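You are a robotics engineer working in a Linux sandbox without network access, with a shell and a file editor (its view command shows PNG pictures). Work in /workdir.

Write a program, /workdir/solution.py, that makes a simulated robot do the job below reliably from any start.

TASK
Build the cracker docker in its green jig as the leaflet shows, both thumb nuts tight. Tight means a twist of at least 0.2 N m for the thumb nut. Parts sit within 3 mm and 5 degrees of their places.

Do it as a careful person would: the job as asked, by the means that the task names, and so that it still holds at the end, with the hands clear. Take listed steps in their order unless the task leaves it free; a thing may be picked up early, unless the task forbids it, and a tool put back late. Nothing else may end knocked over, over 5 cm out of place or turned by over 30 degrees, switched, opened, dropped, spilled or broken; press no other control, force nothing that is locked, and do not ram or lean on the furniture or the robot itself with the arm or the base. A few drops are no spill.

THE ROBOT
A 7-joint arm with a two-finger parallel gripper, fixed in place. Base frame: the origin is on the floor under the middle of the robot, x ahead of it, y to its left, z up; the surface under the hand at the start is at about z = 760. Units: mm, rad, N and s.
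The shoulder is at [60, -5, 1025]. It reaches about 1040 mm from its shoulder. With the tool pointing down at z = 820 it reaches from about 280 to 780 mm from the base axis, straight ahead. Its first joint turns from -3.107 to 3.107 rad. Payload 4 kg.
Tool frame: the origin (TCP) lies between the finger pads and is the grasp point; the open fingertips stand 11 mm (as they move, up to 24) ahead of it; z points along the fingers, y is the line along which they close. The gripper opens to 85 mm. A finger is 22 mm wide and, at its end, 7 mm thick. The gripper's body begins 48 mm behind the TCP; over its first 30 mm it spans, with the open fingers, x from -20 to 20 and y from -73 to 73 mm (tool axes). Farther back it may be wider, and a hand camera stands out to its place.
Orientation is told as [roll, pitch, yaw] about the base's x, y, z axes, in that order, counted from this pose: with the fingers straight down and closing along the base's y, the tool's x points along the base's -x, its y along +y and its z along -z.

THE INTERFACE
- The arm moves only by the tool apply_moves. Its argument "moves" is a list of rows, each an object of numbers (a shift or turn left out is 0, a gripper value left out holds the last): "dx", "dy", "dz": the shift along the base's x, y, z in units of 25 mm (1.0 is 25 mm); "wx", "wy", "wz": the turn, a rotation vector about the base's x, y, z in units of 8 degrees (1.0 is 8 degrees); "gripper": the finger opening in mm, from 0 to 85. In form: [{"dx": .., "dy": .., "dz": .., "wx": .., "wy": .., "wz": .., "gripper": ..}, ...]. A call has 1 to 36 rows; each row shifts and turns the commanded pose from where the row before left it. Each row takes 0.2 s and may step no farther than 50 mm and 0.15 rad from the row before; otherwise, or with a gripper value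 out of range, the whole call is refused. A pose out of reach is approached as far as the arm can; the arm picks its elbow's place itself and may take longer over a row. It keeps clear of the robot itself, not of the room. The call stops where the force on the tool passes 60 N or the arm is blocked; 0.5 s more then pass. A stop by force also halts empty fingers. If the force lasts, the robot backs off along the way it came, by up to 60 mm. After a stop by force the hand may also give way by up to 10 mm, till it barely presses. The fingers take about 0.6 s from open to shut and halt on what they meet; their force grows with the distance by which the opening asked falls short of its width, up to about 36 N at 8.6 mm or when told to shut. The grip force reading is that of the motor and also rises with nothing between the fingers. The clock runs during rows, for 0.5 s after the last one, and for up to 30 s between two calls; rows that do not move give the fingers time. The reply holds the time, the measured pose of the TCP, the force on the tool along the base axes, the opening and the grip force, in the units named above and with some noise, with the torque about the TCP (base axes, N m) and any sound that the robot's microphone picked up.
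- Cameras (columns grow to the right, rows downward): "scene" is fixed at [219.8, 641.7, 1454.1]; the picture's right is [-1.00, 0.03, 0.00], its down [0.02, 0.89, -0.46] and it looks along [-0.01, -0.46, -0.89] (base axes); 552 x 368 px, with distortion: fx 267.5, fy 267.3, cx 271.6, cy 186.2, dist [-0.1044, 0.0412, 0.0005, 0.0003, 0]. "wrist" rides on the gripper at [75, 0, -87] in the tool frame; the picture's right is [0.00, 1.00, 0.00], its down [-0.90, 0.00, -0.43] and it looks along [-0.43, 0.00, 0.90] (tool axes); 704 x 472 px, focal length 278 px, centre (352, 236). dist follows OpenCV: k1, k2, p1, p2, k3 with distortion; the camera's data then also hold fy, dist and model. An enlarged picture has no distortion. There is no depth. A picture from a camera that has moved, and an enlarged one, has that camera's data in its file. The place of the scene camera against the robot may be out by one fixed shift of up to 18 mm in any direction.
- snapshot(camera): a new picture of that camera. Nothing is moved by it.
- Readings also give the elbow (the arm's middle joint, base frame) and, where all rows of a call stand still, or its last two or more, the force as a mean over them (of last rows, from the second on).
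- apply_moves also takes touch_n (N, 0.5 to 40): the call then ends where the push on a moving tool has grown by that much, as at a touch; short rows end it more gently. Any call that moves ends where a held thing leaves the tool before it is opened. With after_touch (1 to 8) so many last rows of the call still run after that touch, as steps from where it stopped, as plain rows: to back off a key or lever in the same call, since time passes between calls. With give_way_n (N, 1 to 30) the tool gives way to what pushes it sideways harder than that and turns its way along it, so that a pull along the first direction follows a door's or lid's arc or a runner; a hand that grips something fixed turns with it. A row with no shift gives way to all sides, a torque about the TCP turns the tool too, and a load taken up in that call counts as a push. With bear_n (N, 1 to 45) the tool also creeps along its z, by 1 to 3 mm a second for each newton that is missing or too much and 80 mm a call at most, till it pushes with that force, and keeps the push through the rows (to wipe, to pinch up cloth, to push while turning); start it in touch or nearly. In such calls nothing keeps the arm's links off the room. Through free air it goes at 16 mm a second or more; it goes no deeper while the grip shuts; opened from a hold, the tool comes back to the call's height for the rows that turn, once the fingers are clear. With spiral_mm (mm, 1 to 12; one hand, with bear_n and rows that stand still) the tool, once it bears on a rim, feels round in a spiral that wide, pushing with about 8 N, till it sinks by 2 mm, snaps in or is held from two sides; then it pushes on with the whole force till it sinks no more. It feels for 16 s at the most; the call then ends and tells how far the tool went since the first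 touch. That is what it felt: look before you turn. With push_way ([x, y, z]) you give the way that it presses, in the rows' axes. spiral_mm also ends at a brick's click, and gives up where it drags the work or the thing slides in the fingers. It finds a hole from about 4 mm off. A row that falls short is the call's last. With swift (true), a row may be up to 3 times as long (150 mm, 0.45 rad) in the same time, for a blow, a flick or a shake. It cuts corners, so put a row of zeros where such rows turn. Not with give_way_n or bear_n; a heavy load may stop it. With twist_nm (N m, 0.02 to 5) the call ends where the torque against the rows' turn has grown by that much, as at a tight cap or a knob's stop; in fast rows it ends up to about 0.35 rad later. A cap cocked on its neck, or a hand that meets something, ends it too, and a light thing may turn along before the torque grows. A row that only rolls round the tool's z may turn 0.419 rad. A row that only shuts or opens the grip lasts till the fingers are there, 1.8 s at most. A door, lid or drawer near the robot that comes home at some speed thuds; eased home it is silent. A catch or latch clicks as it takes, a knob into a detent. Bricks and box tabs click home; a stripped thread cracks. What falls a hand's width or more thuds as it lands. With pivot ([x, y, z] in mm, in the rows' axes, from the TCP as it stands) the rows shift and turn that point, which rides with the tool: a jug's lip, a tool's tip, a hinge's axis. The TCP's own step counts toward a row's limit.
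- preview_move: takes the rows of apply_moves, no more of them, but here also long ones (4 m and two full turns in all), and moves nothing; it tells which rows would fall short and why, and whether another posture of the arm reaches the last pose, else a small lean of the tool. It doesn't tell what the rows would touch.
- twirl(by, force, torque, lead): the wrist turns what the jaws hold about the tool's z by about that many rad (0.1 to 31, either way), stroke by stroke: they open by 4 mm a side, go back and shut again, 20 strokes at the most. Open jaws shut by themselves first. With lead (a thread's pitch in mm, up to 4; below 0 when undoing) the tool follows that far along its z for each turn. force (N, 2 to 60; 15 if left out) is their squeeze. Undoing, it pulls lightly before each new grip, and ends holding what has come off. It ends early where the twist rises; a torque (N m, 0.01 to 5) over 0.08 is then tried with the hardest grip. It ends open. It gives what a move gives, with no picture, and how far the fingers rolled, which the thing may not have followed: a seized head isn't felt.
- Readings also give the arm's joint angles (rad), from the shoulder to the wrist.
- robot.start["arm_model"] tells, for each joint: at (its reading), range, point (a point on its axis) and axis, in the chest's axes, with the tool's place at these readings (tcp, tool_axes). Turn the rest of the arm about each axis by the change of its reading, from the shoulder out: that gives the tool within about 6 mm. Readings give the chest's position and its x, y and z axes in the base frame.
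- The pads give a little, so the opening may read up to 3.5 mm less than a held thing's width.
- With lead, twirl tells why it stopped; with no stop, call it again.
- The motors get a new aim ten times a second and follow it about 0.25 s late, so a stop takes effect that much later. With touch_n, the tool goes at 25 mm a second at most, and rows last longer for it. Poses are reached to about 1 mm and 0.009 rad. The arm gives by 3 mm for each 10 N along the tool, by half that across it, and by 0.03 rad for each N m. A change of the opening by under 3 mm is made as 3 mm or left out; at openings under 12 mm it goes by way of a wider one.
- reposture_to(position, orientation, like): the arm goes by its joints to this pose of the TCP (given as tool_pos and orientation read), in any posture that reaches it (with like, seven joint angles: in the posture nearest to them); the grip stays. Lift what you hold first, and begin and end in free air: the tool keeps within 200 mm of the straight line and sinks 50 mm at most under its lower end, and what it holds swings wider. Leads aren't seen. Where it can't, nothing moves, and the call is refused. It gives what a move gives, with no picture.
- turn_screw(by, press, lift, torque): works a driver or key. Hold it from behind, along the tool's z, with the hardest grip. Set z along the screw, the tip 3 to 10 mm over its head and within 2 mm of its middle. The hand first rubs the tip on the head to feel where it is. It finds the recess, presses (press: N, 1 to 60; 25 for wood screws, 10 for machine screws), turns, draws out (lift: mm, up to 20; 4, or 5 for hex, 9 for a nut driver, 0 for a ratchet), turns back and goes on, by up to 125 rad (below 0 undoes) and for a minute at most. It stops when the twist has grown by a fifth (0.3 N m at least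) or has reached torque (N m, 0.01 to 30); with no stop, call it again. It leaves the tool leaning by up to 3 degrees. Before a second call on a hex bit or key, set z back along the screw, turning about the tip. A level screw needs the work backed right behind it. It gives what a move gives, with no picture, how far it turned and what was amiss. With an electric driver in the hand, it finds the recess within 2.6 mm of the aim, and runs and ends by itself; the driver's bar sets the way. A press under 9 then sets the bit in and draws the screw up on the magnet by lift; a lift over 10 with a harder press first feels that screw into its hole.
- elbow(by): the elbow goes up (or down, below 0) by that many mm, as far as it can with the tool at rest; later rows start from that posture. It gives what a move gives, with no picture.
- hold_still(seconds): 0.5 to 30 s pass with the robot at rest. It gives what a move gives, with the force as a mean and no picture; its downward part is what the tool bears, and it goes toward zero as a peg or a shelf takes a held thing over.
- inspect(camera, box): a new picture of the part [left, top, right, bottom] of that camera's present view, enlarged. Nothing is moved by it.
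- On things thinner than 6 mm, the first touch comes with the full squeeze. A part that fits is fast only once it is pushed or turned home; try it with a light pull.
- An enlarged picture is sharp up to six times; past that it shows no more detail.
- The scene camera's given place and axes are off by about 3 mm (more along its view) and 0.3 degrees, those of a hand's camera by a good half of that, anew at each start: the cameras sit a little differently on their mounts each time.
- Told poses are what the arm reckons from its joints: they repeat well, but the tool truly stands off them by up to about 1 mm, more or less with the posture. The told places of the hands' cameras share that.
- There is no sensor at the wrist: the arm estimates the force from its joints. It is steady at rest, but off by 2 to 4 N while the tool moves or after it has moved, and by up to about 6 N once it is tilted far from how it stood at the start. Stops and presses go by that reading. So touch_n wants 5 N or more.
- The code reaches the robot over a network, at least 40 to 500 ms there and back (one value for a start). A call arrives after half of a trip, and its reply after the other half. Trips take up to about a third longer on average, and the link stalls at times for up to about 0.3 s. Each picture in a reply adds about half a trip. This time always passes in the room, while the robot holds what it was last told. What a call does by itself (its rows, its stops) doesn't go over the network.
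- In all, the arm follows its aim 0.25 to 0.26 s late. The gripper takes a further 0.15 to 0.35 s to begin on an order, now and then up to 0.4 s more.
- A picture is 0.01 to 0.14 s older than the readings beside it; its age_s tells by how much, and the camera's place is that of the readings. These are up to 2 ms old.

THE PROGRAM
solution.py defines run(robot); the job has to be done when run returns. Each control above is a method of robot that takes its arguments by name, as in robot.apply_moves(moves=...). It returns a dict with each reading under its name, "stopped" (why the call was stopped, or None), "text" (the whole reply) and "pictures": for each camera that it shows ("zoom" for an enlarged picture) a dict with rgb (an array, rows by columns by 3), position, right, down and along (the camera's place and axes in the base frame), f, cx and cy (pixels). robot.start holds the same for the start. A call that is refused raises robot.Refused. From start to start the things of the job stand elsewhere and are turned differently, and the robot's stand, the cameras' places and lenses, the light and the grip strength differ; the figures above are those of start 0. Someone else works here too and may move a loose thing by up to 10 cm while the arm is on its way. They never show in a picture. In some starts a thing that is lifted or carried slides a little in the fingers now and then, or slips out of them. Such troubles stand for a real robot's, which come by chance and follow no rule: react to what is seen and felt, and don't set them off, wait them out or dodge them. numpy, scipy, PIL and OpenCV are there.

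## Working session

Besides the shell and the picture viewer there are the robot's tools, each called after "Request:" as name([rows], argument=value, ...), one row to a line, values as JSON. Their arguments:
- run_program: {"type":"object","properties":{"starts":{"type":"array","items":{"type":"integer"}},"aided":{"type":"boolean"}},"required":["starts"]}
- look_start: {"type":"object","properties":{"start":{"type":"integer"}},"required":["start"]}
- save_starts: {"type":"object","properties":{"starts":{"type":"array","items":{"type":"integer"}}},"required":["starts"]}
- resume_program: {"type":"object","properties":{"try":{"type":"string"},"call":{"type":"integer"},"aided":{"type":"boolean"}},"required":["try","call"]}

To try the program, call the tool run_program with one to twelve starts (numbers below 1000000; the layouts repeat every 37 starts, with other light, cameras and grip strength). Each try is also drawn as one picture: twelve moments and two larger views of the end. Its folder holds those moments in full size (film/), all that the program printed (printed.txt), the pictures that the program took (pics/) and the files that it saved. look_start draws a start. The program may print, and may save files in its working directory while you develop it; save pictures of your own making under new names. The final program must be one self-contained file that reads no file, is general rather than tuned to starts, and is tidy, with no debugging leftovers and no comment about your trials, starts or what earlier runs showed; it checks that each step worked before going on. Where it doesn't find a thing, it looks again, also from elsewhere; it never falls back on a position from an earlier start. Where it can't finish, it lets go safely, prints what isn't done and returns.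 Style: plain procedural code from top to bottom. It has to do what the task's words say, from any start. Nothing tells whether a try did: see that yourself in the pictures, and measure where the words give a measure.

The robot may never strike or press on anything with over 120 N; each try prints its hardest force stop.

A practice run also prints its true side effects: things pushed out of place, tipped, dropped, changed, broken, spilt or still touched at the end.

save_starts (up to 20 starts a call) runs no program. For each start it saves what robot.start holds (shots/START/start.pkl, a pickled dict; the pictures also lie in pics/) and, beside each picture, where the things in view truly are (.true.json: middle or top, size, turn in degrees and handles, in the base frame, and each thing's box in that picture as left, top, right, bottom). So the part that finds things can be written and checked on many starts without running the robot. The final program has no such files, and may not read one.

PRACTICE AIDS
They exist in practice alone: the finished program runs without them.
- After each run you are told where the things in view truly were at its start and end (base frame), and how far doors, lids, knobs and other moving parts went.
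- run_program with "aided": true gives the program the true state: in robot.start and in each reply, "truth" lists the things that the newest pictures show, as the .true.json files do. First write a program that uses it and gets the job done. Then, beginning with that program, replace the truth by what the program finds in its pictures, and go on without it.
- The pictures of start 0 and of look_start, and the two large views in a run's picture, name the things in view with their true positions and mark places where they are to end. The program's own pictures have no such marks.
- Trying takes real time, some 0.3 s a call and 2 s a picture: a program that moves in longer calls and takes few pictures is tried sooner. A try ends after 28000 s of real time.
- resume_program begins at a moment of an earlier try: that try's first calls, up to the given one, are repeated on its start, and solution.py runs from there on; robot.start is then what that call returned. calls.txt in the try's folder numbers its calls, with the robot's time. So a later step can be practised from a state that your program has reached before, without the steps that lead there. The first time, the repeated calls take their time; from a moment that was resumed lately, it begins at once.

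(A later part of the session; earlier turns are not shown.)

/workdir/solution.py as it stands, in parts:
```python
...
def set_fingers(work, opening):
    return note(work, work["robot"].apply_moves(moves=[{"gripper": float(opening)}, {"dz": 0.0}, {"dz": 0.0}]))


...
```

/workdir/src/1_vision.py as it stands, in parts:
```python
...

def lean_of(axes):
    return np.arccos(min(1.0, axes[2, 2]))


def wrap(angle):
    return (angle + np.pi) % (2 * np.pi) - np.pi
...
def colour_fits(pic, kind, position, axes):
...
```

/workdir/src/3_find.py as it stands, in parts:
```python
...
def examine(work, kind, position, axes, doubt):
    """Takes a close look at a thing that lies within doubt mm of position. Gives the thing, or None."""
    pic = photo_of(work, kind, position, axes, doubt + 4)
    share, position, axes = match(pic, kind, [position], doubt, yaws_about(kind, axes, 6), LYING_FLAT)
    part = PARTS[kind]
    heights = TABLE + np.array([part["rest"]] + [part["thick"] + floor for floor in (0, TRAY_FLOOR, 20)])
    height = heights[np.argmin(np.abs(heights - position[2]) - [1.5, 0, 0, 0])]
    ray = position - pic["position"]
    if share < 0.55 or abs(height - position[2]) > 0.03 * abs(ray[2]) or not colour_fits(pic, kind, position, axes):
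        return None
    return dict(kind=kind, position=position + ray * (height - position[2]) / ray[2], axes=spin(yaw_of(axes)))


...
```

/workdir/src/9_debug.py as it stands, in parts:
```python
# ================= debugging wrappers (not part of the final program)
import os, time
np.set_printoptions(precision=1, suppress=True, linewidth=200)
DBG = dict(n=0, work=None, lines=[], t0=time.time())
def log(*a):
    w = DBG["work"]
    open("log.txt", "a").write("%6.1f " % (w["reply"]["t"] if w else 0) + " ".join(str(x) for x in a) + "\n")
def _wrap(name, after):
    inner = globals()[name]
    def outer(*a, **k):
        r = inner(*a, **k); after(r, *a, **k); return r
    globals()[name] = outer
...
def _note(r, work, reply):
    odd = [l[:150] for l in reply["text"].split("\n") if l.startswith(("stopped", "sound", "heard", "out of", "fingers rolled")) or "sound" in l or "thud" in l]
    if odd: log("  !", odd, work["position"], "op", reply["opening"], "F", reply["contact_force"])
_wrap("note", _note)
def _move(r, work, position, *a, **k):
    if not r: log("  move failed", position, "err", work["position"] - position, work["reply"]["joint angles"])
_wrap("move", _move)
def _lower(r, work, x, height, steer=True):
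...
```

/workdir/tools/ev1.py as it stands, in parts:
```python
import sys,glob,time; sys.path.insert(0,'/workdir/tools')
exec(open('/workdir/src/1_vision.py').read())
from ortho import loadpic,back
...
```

```bash
cd /workdir && ls runs | tail -12; for d in runs/015*; do ls -l --time-style=full-iso $d | head -8; done; ls runs/016_start0 | head -20; tail -42 runs/016_start0/calls.txt | cut -c1-200
```

```text
007_start0
008_start0
009_start0
010_start0
011_start0
012_start0
013_start0
015_start13
015_start2
015_start5
015_start9
016_start0
total 1232
-rw-r--r-- 1 agent agent     169 1970-01-01 00:00:00.000000000 +0000 calls.txt
drwxr-xr-x 2 agent agent    4096 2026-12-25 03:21:02.902333705 +0000 film
-rw-r--r-- 1 agent agent 1225034 1970-01-01 00:00:00.000000000 +0000 film.png
drwxr-xr-x 2 agent agent    4096 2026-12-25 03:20:55.618275547 +0000 pics
-rw-r--r-- 1 agent agent     240 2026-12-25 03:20:46.758333024 +0000 printed.txt
-rw-r--r-- 1 agent agent   15503 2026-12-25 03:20:28.200978356 +0000 solution.py
total 1252
-rw-r--r-- 1 agent agent     169 1970-01-01 00:00:00.000000000 +0000 calls.txt
drwxr-xr-x 2 agent agent    4096 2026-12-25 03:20:56.498333434 +0000 film
-rw-r--r-- 1 agent agent 1246713 1970-01-01 00:00:00.000000000 +0000 film.png
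drwxr-xr-x 2 agent agent    4096 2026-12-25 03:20:48.439758422 +0000 pics
-rw-r--r-- 1 agent agent     241 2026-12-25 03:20:41.542332804 +0000 printed.txt
-rw-r--r-- 1 agent agent   15503 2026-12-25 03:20:24.378767412 +0000 solution.py
total 1236
-rw-r--r-- 1 agent agent     215 1970-01-01 00:00:00.000000000 +0000 calls.txt
drwxr-xr-x 2 agent agent    4096 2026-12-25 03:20:56.982333455 +0000 film
-rw-r--r-- 1 agent agent 1224708 1970-01-01 00:00:00.000000000 +0000 film.png
drwxr-xr-x 2 agent agent    4096 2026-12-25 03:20:47.960739639 +0000 pics
-rw-r--r-- 1 agent agent    5776 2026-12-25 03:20:48.826333111 +0000 printed.txt
-rw-r--r-- 1 agent agent   15503 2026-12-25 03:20:26.365327273 +0000 solution.py
total 1276
-rw-r--r-- 1 agent agent     169 1970-01-01 00:00:00.000000000 +0000 calls.txt
drwxr-xr-x 2 agent agent    4096 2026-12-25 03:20:59.826333575 +0000 film
-rw-r--r-- 1 agent agent 1271912 1970-01-01 00:00:00.000000000 +0000 film.png
drwxr-xr-x 2 agent agent    4096 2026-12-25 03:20:52.319819407 +0000 pics
-rw-r--r-- 1 agent agent     237 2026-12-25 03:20:43.406332882 +0000 printed.txt
-rw-r--r-- 1 agent agent   15503 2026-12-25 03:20:27.563453500 +0000 solution.py
calls.txt
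film
film.png
log.txt
m001.jpg
m002.jpg
m003.jpg
m004.jpg
m005.jpg
m006.jpg
m007.jpg
m008.jpg
m009.jpg
m010.jpg
m011.jpg
m012.jpg
m013.jpg
m014.jpg
m015.jpg
m016.jpg
401 801.0 s inspect
402 802.9 s apply_moves
403 840.8 s twirl
404 840.8 s inspect
405 842.7 s apply_moves
406 854.8 s twirl
407 854.9 s inspect
408 857.1 s apply_moves
409 858.8 s apply_moves
410 862.4 s apply_moves
411 865.0 s apply_moves
412 865.1 s inspect
413 867.0 s apply_moves
414 869.8 s apply_moves
415 869.9 s inspect
416 871.5 s apply_moves
417 874.1 s apply_moves
418 876.5 s apply_moves
419 882.3 s apply_moves
420 882.4 s inspect
421 882.5 s inspect
422 885.2 s apply_moves
423 886.6 s apply_moves
424 887.6 s apply_moves
425 887.7 s inspect
426 895.5 s apply_moves
427 897.3 s apply_moves
428 897.4 s inspect
429 899.2 s apply_moves
430 959.1 s twirl
431 959.2 s inspect
432 961.4 s apply_moves
433 1033.0 s twirl
434 1033.1 s inspect
435 1035.0 s apply_moves
436 1082.7 s twirl
437 1082.8 s inspect
438 1084.7 s apply_moves
439 1096.5 s twirl
440 1096.6 s inspect
441 1098.9 s apply_moves
442 1100.7 s apply_moves
```

```bash
cd /workdir && sed -E 's/<(fit_part|run|<module>|_run_cod[a-z]*)//g' runs/016_start0/log.txt | cut -c1-190 | tail -62
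```

```text
 549.3   bring_over True op 21.2 q [0.696, 0.637, 0.0, 1.121, 0.0, 1.384, -1.482] elbow z 1362.9
 550.7   lower 198.0 got 197.9 mouth [ 0.6  0.  -0. ] F [0.6, 2.6, 0.4] op 21.2
 552.1   lower 183.0 got 183.1 mouth [-0.1  0.9 -0. ] F [-0.5, 1.9, -0.9] op 21.2
 555.1   lower 129.0 got 129.1 mouth [-0.3 -0.5 -0. ] F [0.5, -0.3, 0.0] op 21.2
 560.3   m118 is_seated sleeve 0.78 [487.3 359.5 910.1] d [ 0.3 -0.  -0.2] rot [0.  0.5 0. ]
 560.3 STEP 13 ('cheek plate', 0.0, 136.5) [462.7 382.  779. ] lean 20 turn 180 side 1 heading 180 real 859
 571.3   move failed [466.8 377.8 849.3] err [ 6.2  3.1 33.3] [0.169, 0.923, -0.846, 1.302, 0.37, 1.117, 1.447]
 573.5   move failed [473.  380.9 970. ] err [ -6.4  -2.4 -32.8] [0.15, 0.89, -0.906, 1.204, 0.319, 1.285, 1.449]
 575.3   pick_up False op 85.3 q [0.15, 0.89, -0.906, 1.204, 0.319, 1.285, 1.449] elbow z 1293.1
 587.2   m119 examine<scan<survey<find<pick_up cheek plate 0.98 [768.3 151.3 775.9] d [ 2.4 -2.4 -3.1] rot [ 0.   0.  -2.7]
 587.2 STEP 13 ('cheek plate', 0.0, 136.5) [765.9 152.8 779. ] lean 20 turn 0 side -1 heading 0 real 906
 597.1   m120 examine<look_again<pick_up cheek plate 0.97 [767.9 152.7 778.9] d [ 2.1 -0.1 -0.1] rot [-0.  0. -0.]
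 602.0   m121 examine<look_again<pick_up cheek plate 0.97 [767.8 153.  779.5] d [-0.2  0.3  0.5] rot [-0.  0. -0.]
 606.9   pick_up True op 38.4 q [0.421, 1.077, 0.211, 0.771, 0.141, 1.159, -1.166] elbow z 1223.0
 613.0   m122 measure_site<bring_over studs 0.88 [465.8 380.8 925.4] d [0.2 0.1 0.2] rot [ 0. -0. -0.]
 613.0   m123 measure_held<bring_over cheek plate 0.90 [403.7 388.2 955.3] d [ 0.5 -0.  -0.7] rot [-0.   0.9 -0. ]
 616.0   bring_over True op 38.4 q [1.075, 0.691, 0.22, 1.211, 0.237, 1.304, -1.758] elbow z 1348.1
 617.4   lower 154.0 got 154.5 mouth [ 0.4 -0.3 -0. ] F [1.4, 1.3, -0.2] op 38.4
 619.0   lower 135.5 got 136.1 mouth [-0.3  0.1 -0. ] F [0.4, 1.9, 3.6] op 38.4
 624.0   m124 is_seated cheek plate 0.91 [465.5 380.4 916.5] d [-0.4 -0.4 -0.5] rot [ 0.2  0.6 -0.1]
 624.0 STEP 14 ('thumb nut', -30.0, 151.5) [662.3  26.3 779. ] lean 0 turn 220 side 1 heading 3 real 973
 632.3   m125 examine<look_again<pick_up thumb nut 0.80 [661.4  25.8 778.4] d [-0.9 -0.5 -0.6] rot [ 0. -0.  0.]
 636.9   m126 examine<look_again<pick_up thumb nut 0.78 [661.4  26.  778.7] d [-0.3  0.2 -0.3] rot [0. 0. 0.]
 641.4   pick_up True op 26.9 q [0.017, 0.871, -0.049, 1.159, 0.038, 1.115, -0.024] elbow z 1296.1
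 649.8   m127 measure_site<bring_over studs 0.88 [465.5 381.4 925.1] d [-0.4  0.6 -0.3] rot [-0.  -0.  -0.1]
 649.8   m128 measure_held<bring_over thumb nut 0.71 [492.7 359.6 964.6] d [-0.2 -0.2 -0.9] rot [ 0.   0.4 -0. ]
 652.8   bring_over True op 26.9 q [0.45, 0.77, -0.761, 1.159, 0.504, 1.405, 1.909] elbow z 1330.0
 654.2   lower 163.5 got 162.8 mouth [ 0.4 -0.1 -0. ] F [0.1, 1.0, -0.9] op 26.9
 655.2   lower 158.0 got 158.5 mouth [-0.1  0.7 -0. ] F [-0.5, 1.8, 0.4] op 26.9
 655.2   m129 measure_held<start_nut thumb nut 0.77 [444.7 402.  938.8] d [0.4 0.  0.1] rot [-0.   0.3  0. ]
 662.8   start_nut True op 26.9 q [0.997, 0.665, 0.356, 1.239, -0.223, 1.272, -2.206] elbow z 1354.1
 664.8   m130 tighten thumb nut 0.76 [444.4 402.9 938.1] d [ 0.2  0.4 -0.5] rot [ 0. -0. -0.]
 727.0   ! ['fingers rolled: 13.439'] [445.1 402.8 945.3] op 39.9 F [-0.4, 2.8, -1.3]
 727.0   m131 tighten thumb nut 0.76 [445.3 403.1 935.3] d [ 0.9  0.2 -2.8] rot [-0.  0.  0.]
 800.9   ! ['fingers rolled: 15.708'] [444.9 403.6 945.7] op 39.9 F [-0.6, 2.5, -0.3]
 800.9   m132 tighten thumb nut 0.74 [444.8 403.4 932.5] d [-0.5  0.3 -2.9] rot [-0. -0.  0.]
 840.8   ! ['fingers rolled: 4.381', 'stopped: the twist at the wrist rose to the torque asked for'] [445.  402.7 946. ] op 38.9 F [-0.7, 2.3, -0.1]
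 840.8   m133 tighten thumb nut 0.77 [443.9 402.  931.3] d [-0.9 -1.4 -1.2] rot [-0.  0. -0.]
 854.8   ! ['fingers rolled: 0.349', 'stopped: the twist at the wrist rose to the torque asked for'] [444.  402.9 944.3] op 40.7 F [0.9, 2.3, -1.0]
 854.8   m134 tighten thumb nut 0.77 [444.3 402.5 931.3] d [0.4 0.5 0. ] rot [-0.  0. -0.]
 854.8   tighten True op 40.7 q [0.822, 0.665, 0.03, 1.236, -0.021, 1.243, -1.019] elbow z 1356.2
 857.1 STEP 15 ('thumb nut', 30.0, 151.5) [613.   75.8 779. ] lean 0 turn 220 side 1 heading 8 real 1712
 865.0   m135 examine<look_again<pick_up thumb nut 0.80 [611.8  75.4 778.3] d [-1.3 -0.4 -0.7] rot [0. 0. 0.]
 869.8   m136 examine<look_again<pick_up thumb nut 0.80 [612.1  75.  778.7] d [-0.  -0.4 -0.3] rot [0. 0. 0.]
 874.1   pick_up True op 26.9 q [0.133, 0.77, -0.009, 1.374, 0.012, 0.998, -0.007] elbow z 1326.7
 882.3   m137 measure_site<bring_over stud 0.84 [486.4 360.  925.2] d [-0.4 -0.2  0. ] rot [-0. -0.  0.]
 882.3   m138 measure_held<bring_over thumb nut 0.72 [534.3 317.7 965. ] d [ 0.1 -0.2 -0.7] rot [-0.   0.2  0. ]
 885.2   bring_over True op 26.9 q [0.367, 0.747, -0.689, 1.169, 0.456, 1.372, 2.044] elbow z 1336.9
 886.6   lower 163.5 got 162.4 mouth [-0.2  0.1 -0. ] F [0.7, 1.8, 0.0] op 26.9
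 887.6   lower 158.0 got 158.5 mouth [-0.1  0.3 -0. ] F [-0.2, 2.6, 1.8] op 26.9
 887.6   m139 measure_held<start_nut thumb nut 0.77 [486.7 359.8 938.6] d [ 0.3  0.1 -0.1] rot [-0.   0.2  0. ]
 895.5   start_nut True op 26.9 q [0.911, 0.675, 0.408, 1.232, -0.267, 1.281, -2.059] elbow z 1350.9
 897.3   m140 tighten thumb nut 0.78 [486.4 360.9 937.8] d [ 0.1  0.9 -0.8] rot [-0. -0. -0.]
 959.1   ! ['fingers rolled: 13.614'] [487.6 361.1 944.9] op 39.7 F [-1.9, 0.8, 0.5]
 959.1   m141 tighten thumb nut 0.75 [486.9 360.8 935.4] d [ 0.4 -0.  -2.4] rot [-0.  0.  0.]
1033.0   ! ['fingers rolled: 15.708'] [486.2 359.5 946.1] op 40.7 F [-0.8, 1.6, 0.9]
1033.0   m142 tighten thumb nut 0.75 [486.9 360.2 932.2] d [ 0.  -0.6 -3.2] rot [-0. -0.  0.]
1082.7   ! ['fingers rolled: 4.643', 'stopped: the twist at the wrist rose to the torque asked for'] [487.2 359.6 945.1] op 40.7 F [-0.2, 1.7, -0.9]
1082.7   m143 tighten thumb nut 0.73 [486.9 359.5 931.4] d [-0.  -0.8 -0.9] rot [-0.  0.  0.]
1096.5   ! ['fingers rolled: 0.017', 'stopped: the twist at the wrist rose to the torque asked for'] [487.6 359.7 944.3] op 39.3 F [0.4, 2.3, -1.4]
1096.5   m144 tighten thumb nut 0.74 [486.8 359.4 931.2] d [-0.1 -0.1 -0.2] rot [-0.  0.  0.]
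1096.5   tighten True op 39.3 q [0.745, 0.67, 0.093, 1.227, -0.063, 1.251, -0.984] elbow z 1354.0
```

```bash
cd /workdir && awk '$2>556 && $2<590' runs/016_start0/calls.txt; ls runs/016_start0/film; cat runs/016_start0/printed.txt | head; ls runs/016_start0/pics | sed -n '1,4p;$p'; ls runs/016_start0/pics | wc -l; du -sh runs/016_start0; df -h /workdir | tail -1
```

```text
339 556.7 s apply_moves
340 558.3 s apply_moves
341 560.3 s apply_moves
342 560.4 s inspect
343 562.1 s apply_moves
344 568.7 s apply_moves
345 571.3 s apply_moves
346 573.5 s apply_moves
347 575.3 s apply_moves
348 575.4 s snapshot
349 577.4 s apply_moves
350 579.3 s apply_moves
351 582.8 s apply_moves
352 582.8 s snapshot
353 587.2 s apply_moves
354 587.3 s snapshot
355 588.6 s inspect
00_0s.png
01_35s.png
02_74s.png
03_101s.png
04_149s.png
05_214s.png
06_303s.png
07_421s.png
08_579s.png
09_727s.png
10_959s.png
11_1101s.png
The docker is built and both thumb nuts are tight.
000_scene.json
000_scene.png
000_wrist.json
000_wrist.png
494_zoom.png
308
68M	runs/016_start0
/dev/vda        252G  1.8G   80G   3% /
```

```bash
cd /workdir && sed -E 's/<(fit_part|run|<module>|_run_cod[a-z]*)//g' runs/016_start0/log.txt | cut -c1-150 | head -75
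```

```text
   7.9   m001 examine<scan<survey jig 0.98 [465.7 380.9 777.7] d [ 1.7  0.3 -2.3] rot [-0.  -0.   2.4]
   7.9   m002 examine<scan<survey frame 0.47 [467.5 380.9 770.5] d [0.7 3.7 0.5] rot [ 0.   0.  -2.3]
   7.9   m003 examine<scan<survey frame 0.29 [-146.   642.3  769.2] d [-1.5  0.7 -0.8] rot [0.  0.  2.4]
   7.9   m004 examine<scan<survey frame 0.28 [-28.1 452.9 770. ] d [ 2.2  3.8 -0. ] rot [ 0.  -0.   1.2]
   7.9   m005 examine<scan<survey frame 0.39 [470.4 425.4 770.3] d [-0.6 -0.5  0.3] rot [ 0.  -0.   2.6]
   7.9   m006 examine<scan<survey frame 0.32 [517.5 377.9 770.5] d [-0.  -1.4  0.5] rot [ 0. -0. -3.]
   7.9   m007 examine<scan<survey frame 0.31 [566.  270.8 770.5] d [-4.4 -7.   0.5] rot [-0.  -0.  -2.2]
   7.9   m008 examine<scan<survey frame 0.32 [ 42.6 553.5 770. ] d [-1.1  0.8  0. ] rot [-0.  -0.  -2.9]
   7.9   m009 examine<scan<survey frame 0.27 [592.7 308.4 769.9] d [-0.9 -1.1 -0.1] rot [-0.   0.  -1.6]
   7.9   m010 examine<scan<survey frame 0.39 [417.  431.  770.8] d [-5.3 -1.2  0.8] rot [-0.   0.  -3.1]
   7.9   m011 examine<scan<survey frame 0.33 [ 42.8 553.8 771.3] d [ 7.5 -7.4  1.3] rot [-0.  -0.  -2.8]
   7.9   m012 examine<scan<survey frame 0.33 [ 96.9 498.7 769.3] d [ 6.7 -7.6 -0.7] rot [ 0.   0.  -2.9]
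   7.9   m013 examine<scan<survey frame 0.28 [541.6 482.3 770.1] d [0.8 5.7 0.1] rot [ 0.   0.  -7.1]
   7.9   m014 examine<scan<survey frame 0.34 [218.4 423.8 769.7] d [-0.8  0.  -0.3] rot [ 0.  -0.   2.5]
   7.9   m015 examine<scan<survey guide wheel 0.90 [ 85.7 619.1 779.5] d [-2.4  3.1 -3.5] rot [-0. -0. -0.]
   7.9   m016 examine<scan<survey guide wheel 0.91 [334.2 516.8 779. ] d [ 1.9  1.3 -4. ] rot [-0. -0. -0.]
   7.9   m017 examine<scan<survey fluted wheel 0.80 [201.8 501.9 781.9] d [-0.5  1.2 -1.1] rot [-0.  0. -0.]
   7.9   m018 examine<scan<survey fluted wheel 0.79 [218.  632.9 782.4] d [-0.2  0.9 -0.6] rot [-0. -0. -0.]
   7.9   m019 examine<scan<survey fluted wheel 0.71 [574.3 224.8 782.2] d [ 2.7 -2.2 -0.8] rot [ 0.  0. -0.]
   7.9   m020 examine<scan<survey pin drum 0.94 [260.  443.  779.5] d [ 0.3 -0.2 -4.5] rot [ 0.  0. -0.]
   7.9   m021 examine<scan<survey pin drum 0.93 [276.  575.1 780.6] d [-0.8  1.  -3.4] rot [-0.  0.  0.]
   7.9   m022 examine<scan<survey pin drum 0.90 [160.3 692.  781.3] d [-0.3  0.3 -2.7] rot [-0.  0.  0.]
   7.9   m023 examine<scan<survey pin drum 0.89 [144.  560.2 781.2] d [ 0.5 -0.4 -2.8] rot [-0. -0.  0.]
   7.9   m024 examine<scan<survey cheek plate 0.63 [464.3 381.2 776.7] d [ 1.6  0.9 -2.3] rot [-0.  -0.  -2.6]
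   7.9   m025 examine<scan<survey sleeve 0.36 [517.8 274.9 813.9] d [ 2.6 -2.4 -0.1] rot [ 0. -0. -0.]
   7.9   m026 examine<scan<survey sleeve 0.43 [127.4 432.3 813.8] d [-1.2 -1.7 -0.2] rot [-0. -0.  0.]
   7.9   m027 examine<scan<survey sleeve 0.39 [539.5 251.4 814.6] d [-0.4 -0.1  0.6] rot [-0. -0.  0.]
   7.9   m028 examine<scan<survey sleeve 0.24 [-116.5  334.1  813.5] d [-0.6 -0.7 -0.5] rot [-0. -0. -0.]
  21.9   m029 examine<scan<survey frame 0.47 [769.7 151.4 773.9] d [-2.6  1.3  3.9] rot [ 0.  -0.  -2.6]
  21.9   m030 examine<scan<survey frame 0.92 [655.2 265.9 767.6] d [ 1.  -0.  -2.4] rot [-0.1  0.   2.3]
  21.9   m031 examine<scan<survey handle 0.80 [644.5 155.7 791.4] d [ 1.8 -2.1 -2.6] rot [ 0.  -0.   2.5]
  21.9   m032 examine<scan<survey sleeve 0.94 [559.  128.8 812.7] d [ 0.  -1.3 -1.3] rot [-0.  0. -0.]
  21.9   m033 examine<scan<survey sleeve 0.31 [743.2 404.4 814.3] d [1.2 0.4 0.3] rot [-0. -0. -0.]
  21.9   m034 examine<scan<survey sleeve 0.34 [639.9  60.4 814.4] d [-5.5  2.1  0.4] rot [0. 0. 0.]
  21.9   m035 examine<scan<survey sleeve 0.39 [594.5 104.6 814.3] d [-4.9  5.9  0.3] rot [-0.  0. -0.]
  21.9   m036 examine<scan<survey sleeve 0.34 [769.1 341.1 813.2] d [-2.   0.  -0.8] rot [-0.  0. -0.]
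  21.9   m037 examine<scan<survey sleeve 0.40 [585.4 119.  814.6] d [0.6 0.2 0.6] rot [-0. -0. -0.]
  21.9   m038 examine<scan<survey sleeve 0.40 [628.3  75.6 814.3] d [0.9 0.5 0.3] rot [-0. -0. -0.]
  21.9   m039 examine<scan<survey sleeve 0.32 [620.  184.9 813.9] d [ 4.9  4.3 -0.1] rot [-0.  0. -0.]
  29.8   m040 examine<scan<survey thumb nut 0.89 [662.6  26.3 777.9] d [ 0.7  0.1 -1.1] rot [-0. -0.  0.]
  29.8   m041 examine<scan<survey thumb nut 0.95 [613.1  75.9 778.1] d [-0.6  0.3 -0.9] rot [-0. -0. -0.]
  29.8   m042 examine<scan<survey sleeve 0.28 [840.7 220.3 814. ] d [ 1.3  0.2 -0. ] rot [ 0. -0.  0.]
  29.8   m043 examine<scan<survey sleeve 0.43 [768.8 348.  814.2] d [-0.9 -2.4  0.2] rot [-0.  0. -0.]
  33.9   m044 examine<scan<survey sleeve 0.39 [642.9  -1.1 814.6] d [-7.4 -6.3  0.6] rot [-0.  0.  0.]
  33.9   m045 examine<scan<survey sleeve 0.33 [599.6  43.  814.1] d [-4.6 -8.2  0.1] rot [ 0. -0. -0.]
  33.9   m046 examine<scan<survey sleeve 0.14 [ 392.7 -204.7  814.1] d [-0.3  9.2  0.1] rot [ 0. -0.  0.]
  33.9   m047 examine<scan<survey sleeve 0.35 [600.1  43.1 813.7] d [-1.8  0.8 -0.3] rot [ 0. -0. -0.]
  33.9   m048 examine<scan<survey sleeve 0.25 [650.9 111.  814.1] d [-8.4  8.   0.1] rot [0. 0. 0.]
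  33.9   m049 examine<scan<survey sleeve 0.39 [ 544.9 -130.2  813.3] d [-0.9  2.8 -0.7] rot [ 0.  0. -0.]
  38.5   m050 examine<scan<survey sleeve 0.91 [514.4 174.9 811.2] d [ 0.7  1.1 -2.8] rot [0. 0. 0.]
  45.1   m051 calibrate jig 0.96 [466.  380.5 778.4] d [ 1.9 -1.2 -1.6] rot [0.  0.  0.1]
  49.4   m052 calibrate jig 0.97 [466.2 380.8 778.3] d [ 2.2 -0.9 -1.7] rot [0. 0. 0.]
  53.6   m053 calibrate jig 0.97 [465.8 381.  777.6] d [ 1.7 -0.7 -2.4] rot [0. 0. 0.]
  53.6 lens error [-0.3 -0.1 -1.9] [('jig', array([466., 381., 780.])), ('guide wheel', array([ 87., 618., 783.])), ('guide wheel', array([333., 517.,
  53.6 STEP 0 ('frame', 0.0, 0) [654.  266.4 770. ] lean 12 turn 90 side 1 heading 90 real 109
  63.2   m054 examine<look_again<pick_up frame 0.84 [654.6 266.3 769.8] d [ 0.5 -0.1 -0.2] rot [-0.   0.1  0.2]
  68.0   m055 examine<look_again<pick_up frame 0.85 [654.7 265.8 769.9] d [ 0.1 -0.5 -0.1] rot [-0.   0.1 -0.1]
  72.5   pick_up True op 71.6 q [0.154, 0.808, -0.501, 1.082, 0.321, 1.122, 0.195] elbow z 1317.8
  77.3   m056 measure_site<bring_over jig 0.86 [466.  380.6 778.8] d [ 0.  -0.1 -1.2] rot [-0.   0.  -0.1]
  77.3   m057 measure_held<bring_over frame 0.78 [404.  371.2 841. ] d [ 0.5  0.6 -0.3] rot [-0.1  0.2 -0.1]
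  80.5   bring_over True op 71.6 q [0.445, 0.607, -0.485, 1.548, 0.372, 0.855, -0.26] elbow z 1372.1
  81.9   lower 9 got 8.9 mouth [-0.4 -0.  -0. ] F [-1.2, 0.9, -4.3] op 71.6
  83.1   lower -1.0 got 1.1 mouth [-0.2 -1.2  0. ] F [1.3, 2.1, 1.0] op 71.6
  88.3   m058 is_seated frame 0.77 [465.8 381.  779.8] d [-0.1  0.4  1. ] rot [-0.1  0.2  0.1]
  88.3 STEP 1 ('guide wheel', -30.0, 10) [ 86.7 618.2 783. ] lean 30 turn 0 side -1 heading 48 real 161
  96.7   m059 examine<look_again<pick_up guide wheel 0.92 [ 88.  617.3 782.4] d [ 1.3 -0.8 -0.6] rot [-0.  0. -0.]
 101.5   m060 examine<look_again<pick_up guide wheel 0.90 [ 87.6 617.1 783. ] d [-0.4 -0.2 -0. ] rot [-0.  0.  0.]
 106.3   pick_up True op 56.1 q [1.6, 0.759, -0.213, 1.606, 0.97, 0.688, -1.651] elbow z 1331.1
 112.7   m061 measure_site<bring_over studs 0.93 [466.1 380.5 925.5] d [ 0.1 -0.2  1.7] rot [-0. -0.  0.]
 112.7   m062 measure_held<bring_over guide wheel 0.87 [383.3 409.6 959.6] d [ 0.9 -0.9 -0.1] rot [ 0.   0.6 -0. ]
 115.7   bring_over True op 56.1 q [1.133, 0.756, 0.086, 1.169, 0.463, 1.401, -1.977] elbow z 1330.8
 117.1   lower 158.0 got 158.0 mouth [-0.2 -0.4 -0. ] F [1.5, 1.1, 1.1] op 56.1
 118.5   lower 143.0 got 142.6 mouth [-0.  -0.3 -0. ] F [2.1, 1.1, 1.5] op 56.1
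 123.6   lower 35.9 got 36.7 mouth [-0.  0. -0.] F [1.7, 1.5, -0.8] op 56.1
 129.7   m063 is_seated guide wheel 0.78 [444.7 401.4 788.5] d [-0.3 -0.3 -2. ] rot [ 0.1  0.1 -0. ]
```

```bash
cd /workdir && python - <<'E'
import re
p='src/3_find.py'; s=open(p).read()
s=s.replace('''    if share < 0.55 or abs(height - position[2]) > 0.03 * abs(ray[2]) or not colour_fits(pic, kind, position, axes):
        return None''','''    if (share < (0.75 if kind == "cheek plate" else 0.55) or abs(height - position[2]) > 0.03 * abs(ray[2])
            or not colour_fits(pic, kind, position, axes)):
        return None''')
open(p,'w').write(s)
p='src/1_vision.py'; s=open(p).read()
s=s.replace('''def lean_of(axes):
    return np.arccos(min(1.0, axes[2, 2]))


''','')
open(p,'w').write(s)
p='src/9_debug.py'; s=open(p).read()
s=s.replace('''    if odd: log(''','''    if reply["stopped"] or np.linalg.norm(reply["contact_force"]) > 14: odd.append(str(reply["stopped"]))
    if odd: log(''')
s=s.replace('''work["reply"]["joint angles"])
_wrap("move"''','''work["reply"]["joint angles"], "F", work["reply"]["contact_force"], work["reply"]["stopped"])
_wrap("move"''')
s+='''
if os.path.exists("/workdir/SKIP_NUTS") or SKIP:
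    def tighten(work, step):
        set_fingers(work, 38); work["held"] = None
        return True
'''
s=s.replace('import os, time','import os, time\nSKIP = False')
s=s.replace('os.path.exists("/workdir/SKIP_NUTS") or SKIP','SKIP')
open(p,'w').write(s)
E
cat > build.sh <<'E'
#!/bin/sh
cd /workdir
if [ "$1" = final ]; then cat src/[1-4]_*.py > solution.py; else cat src/[1-4]_*.py src/9_debug.py > solution.py; fi
if [ "$1" = skip ]; then sed -i 's/^SKIP = False/SKIP = True/' solution.py; fi
python -c "import ast;ast.parse(open('solution.py').read())" && wc -l solution.py
E
cat > lg.sh <<'E'
#!/bin/sh
sed -E 's/<(fit_part|run|<module>|_run_cod[a-z]*)//g' /workdir/runs/$1/log.txt | cut -c1-${2:-190}
E
chmod +x lg.sh; ./build.sh skip; grep -n "lean_of" solution.py
```

```text
949 solution.py
```

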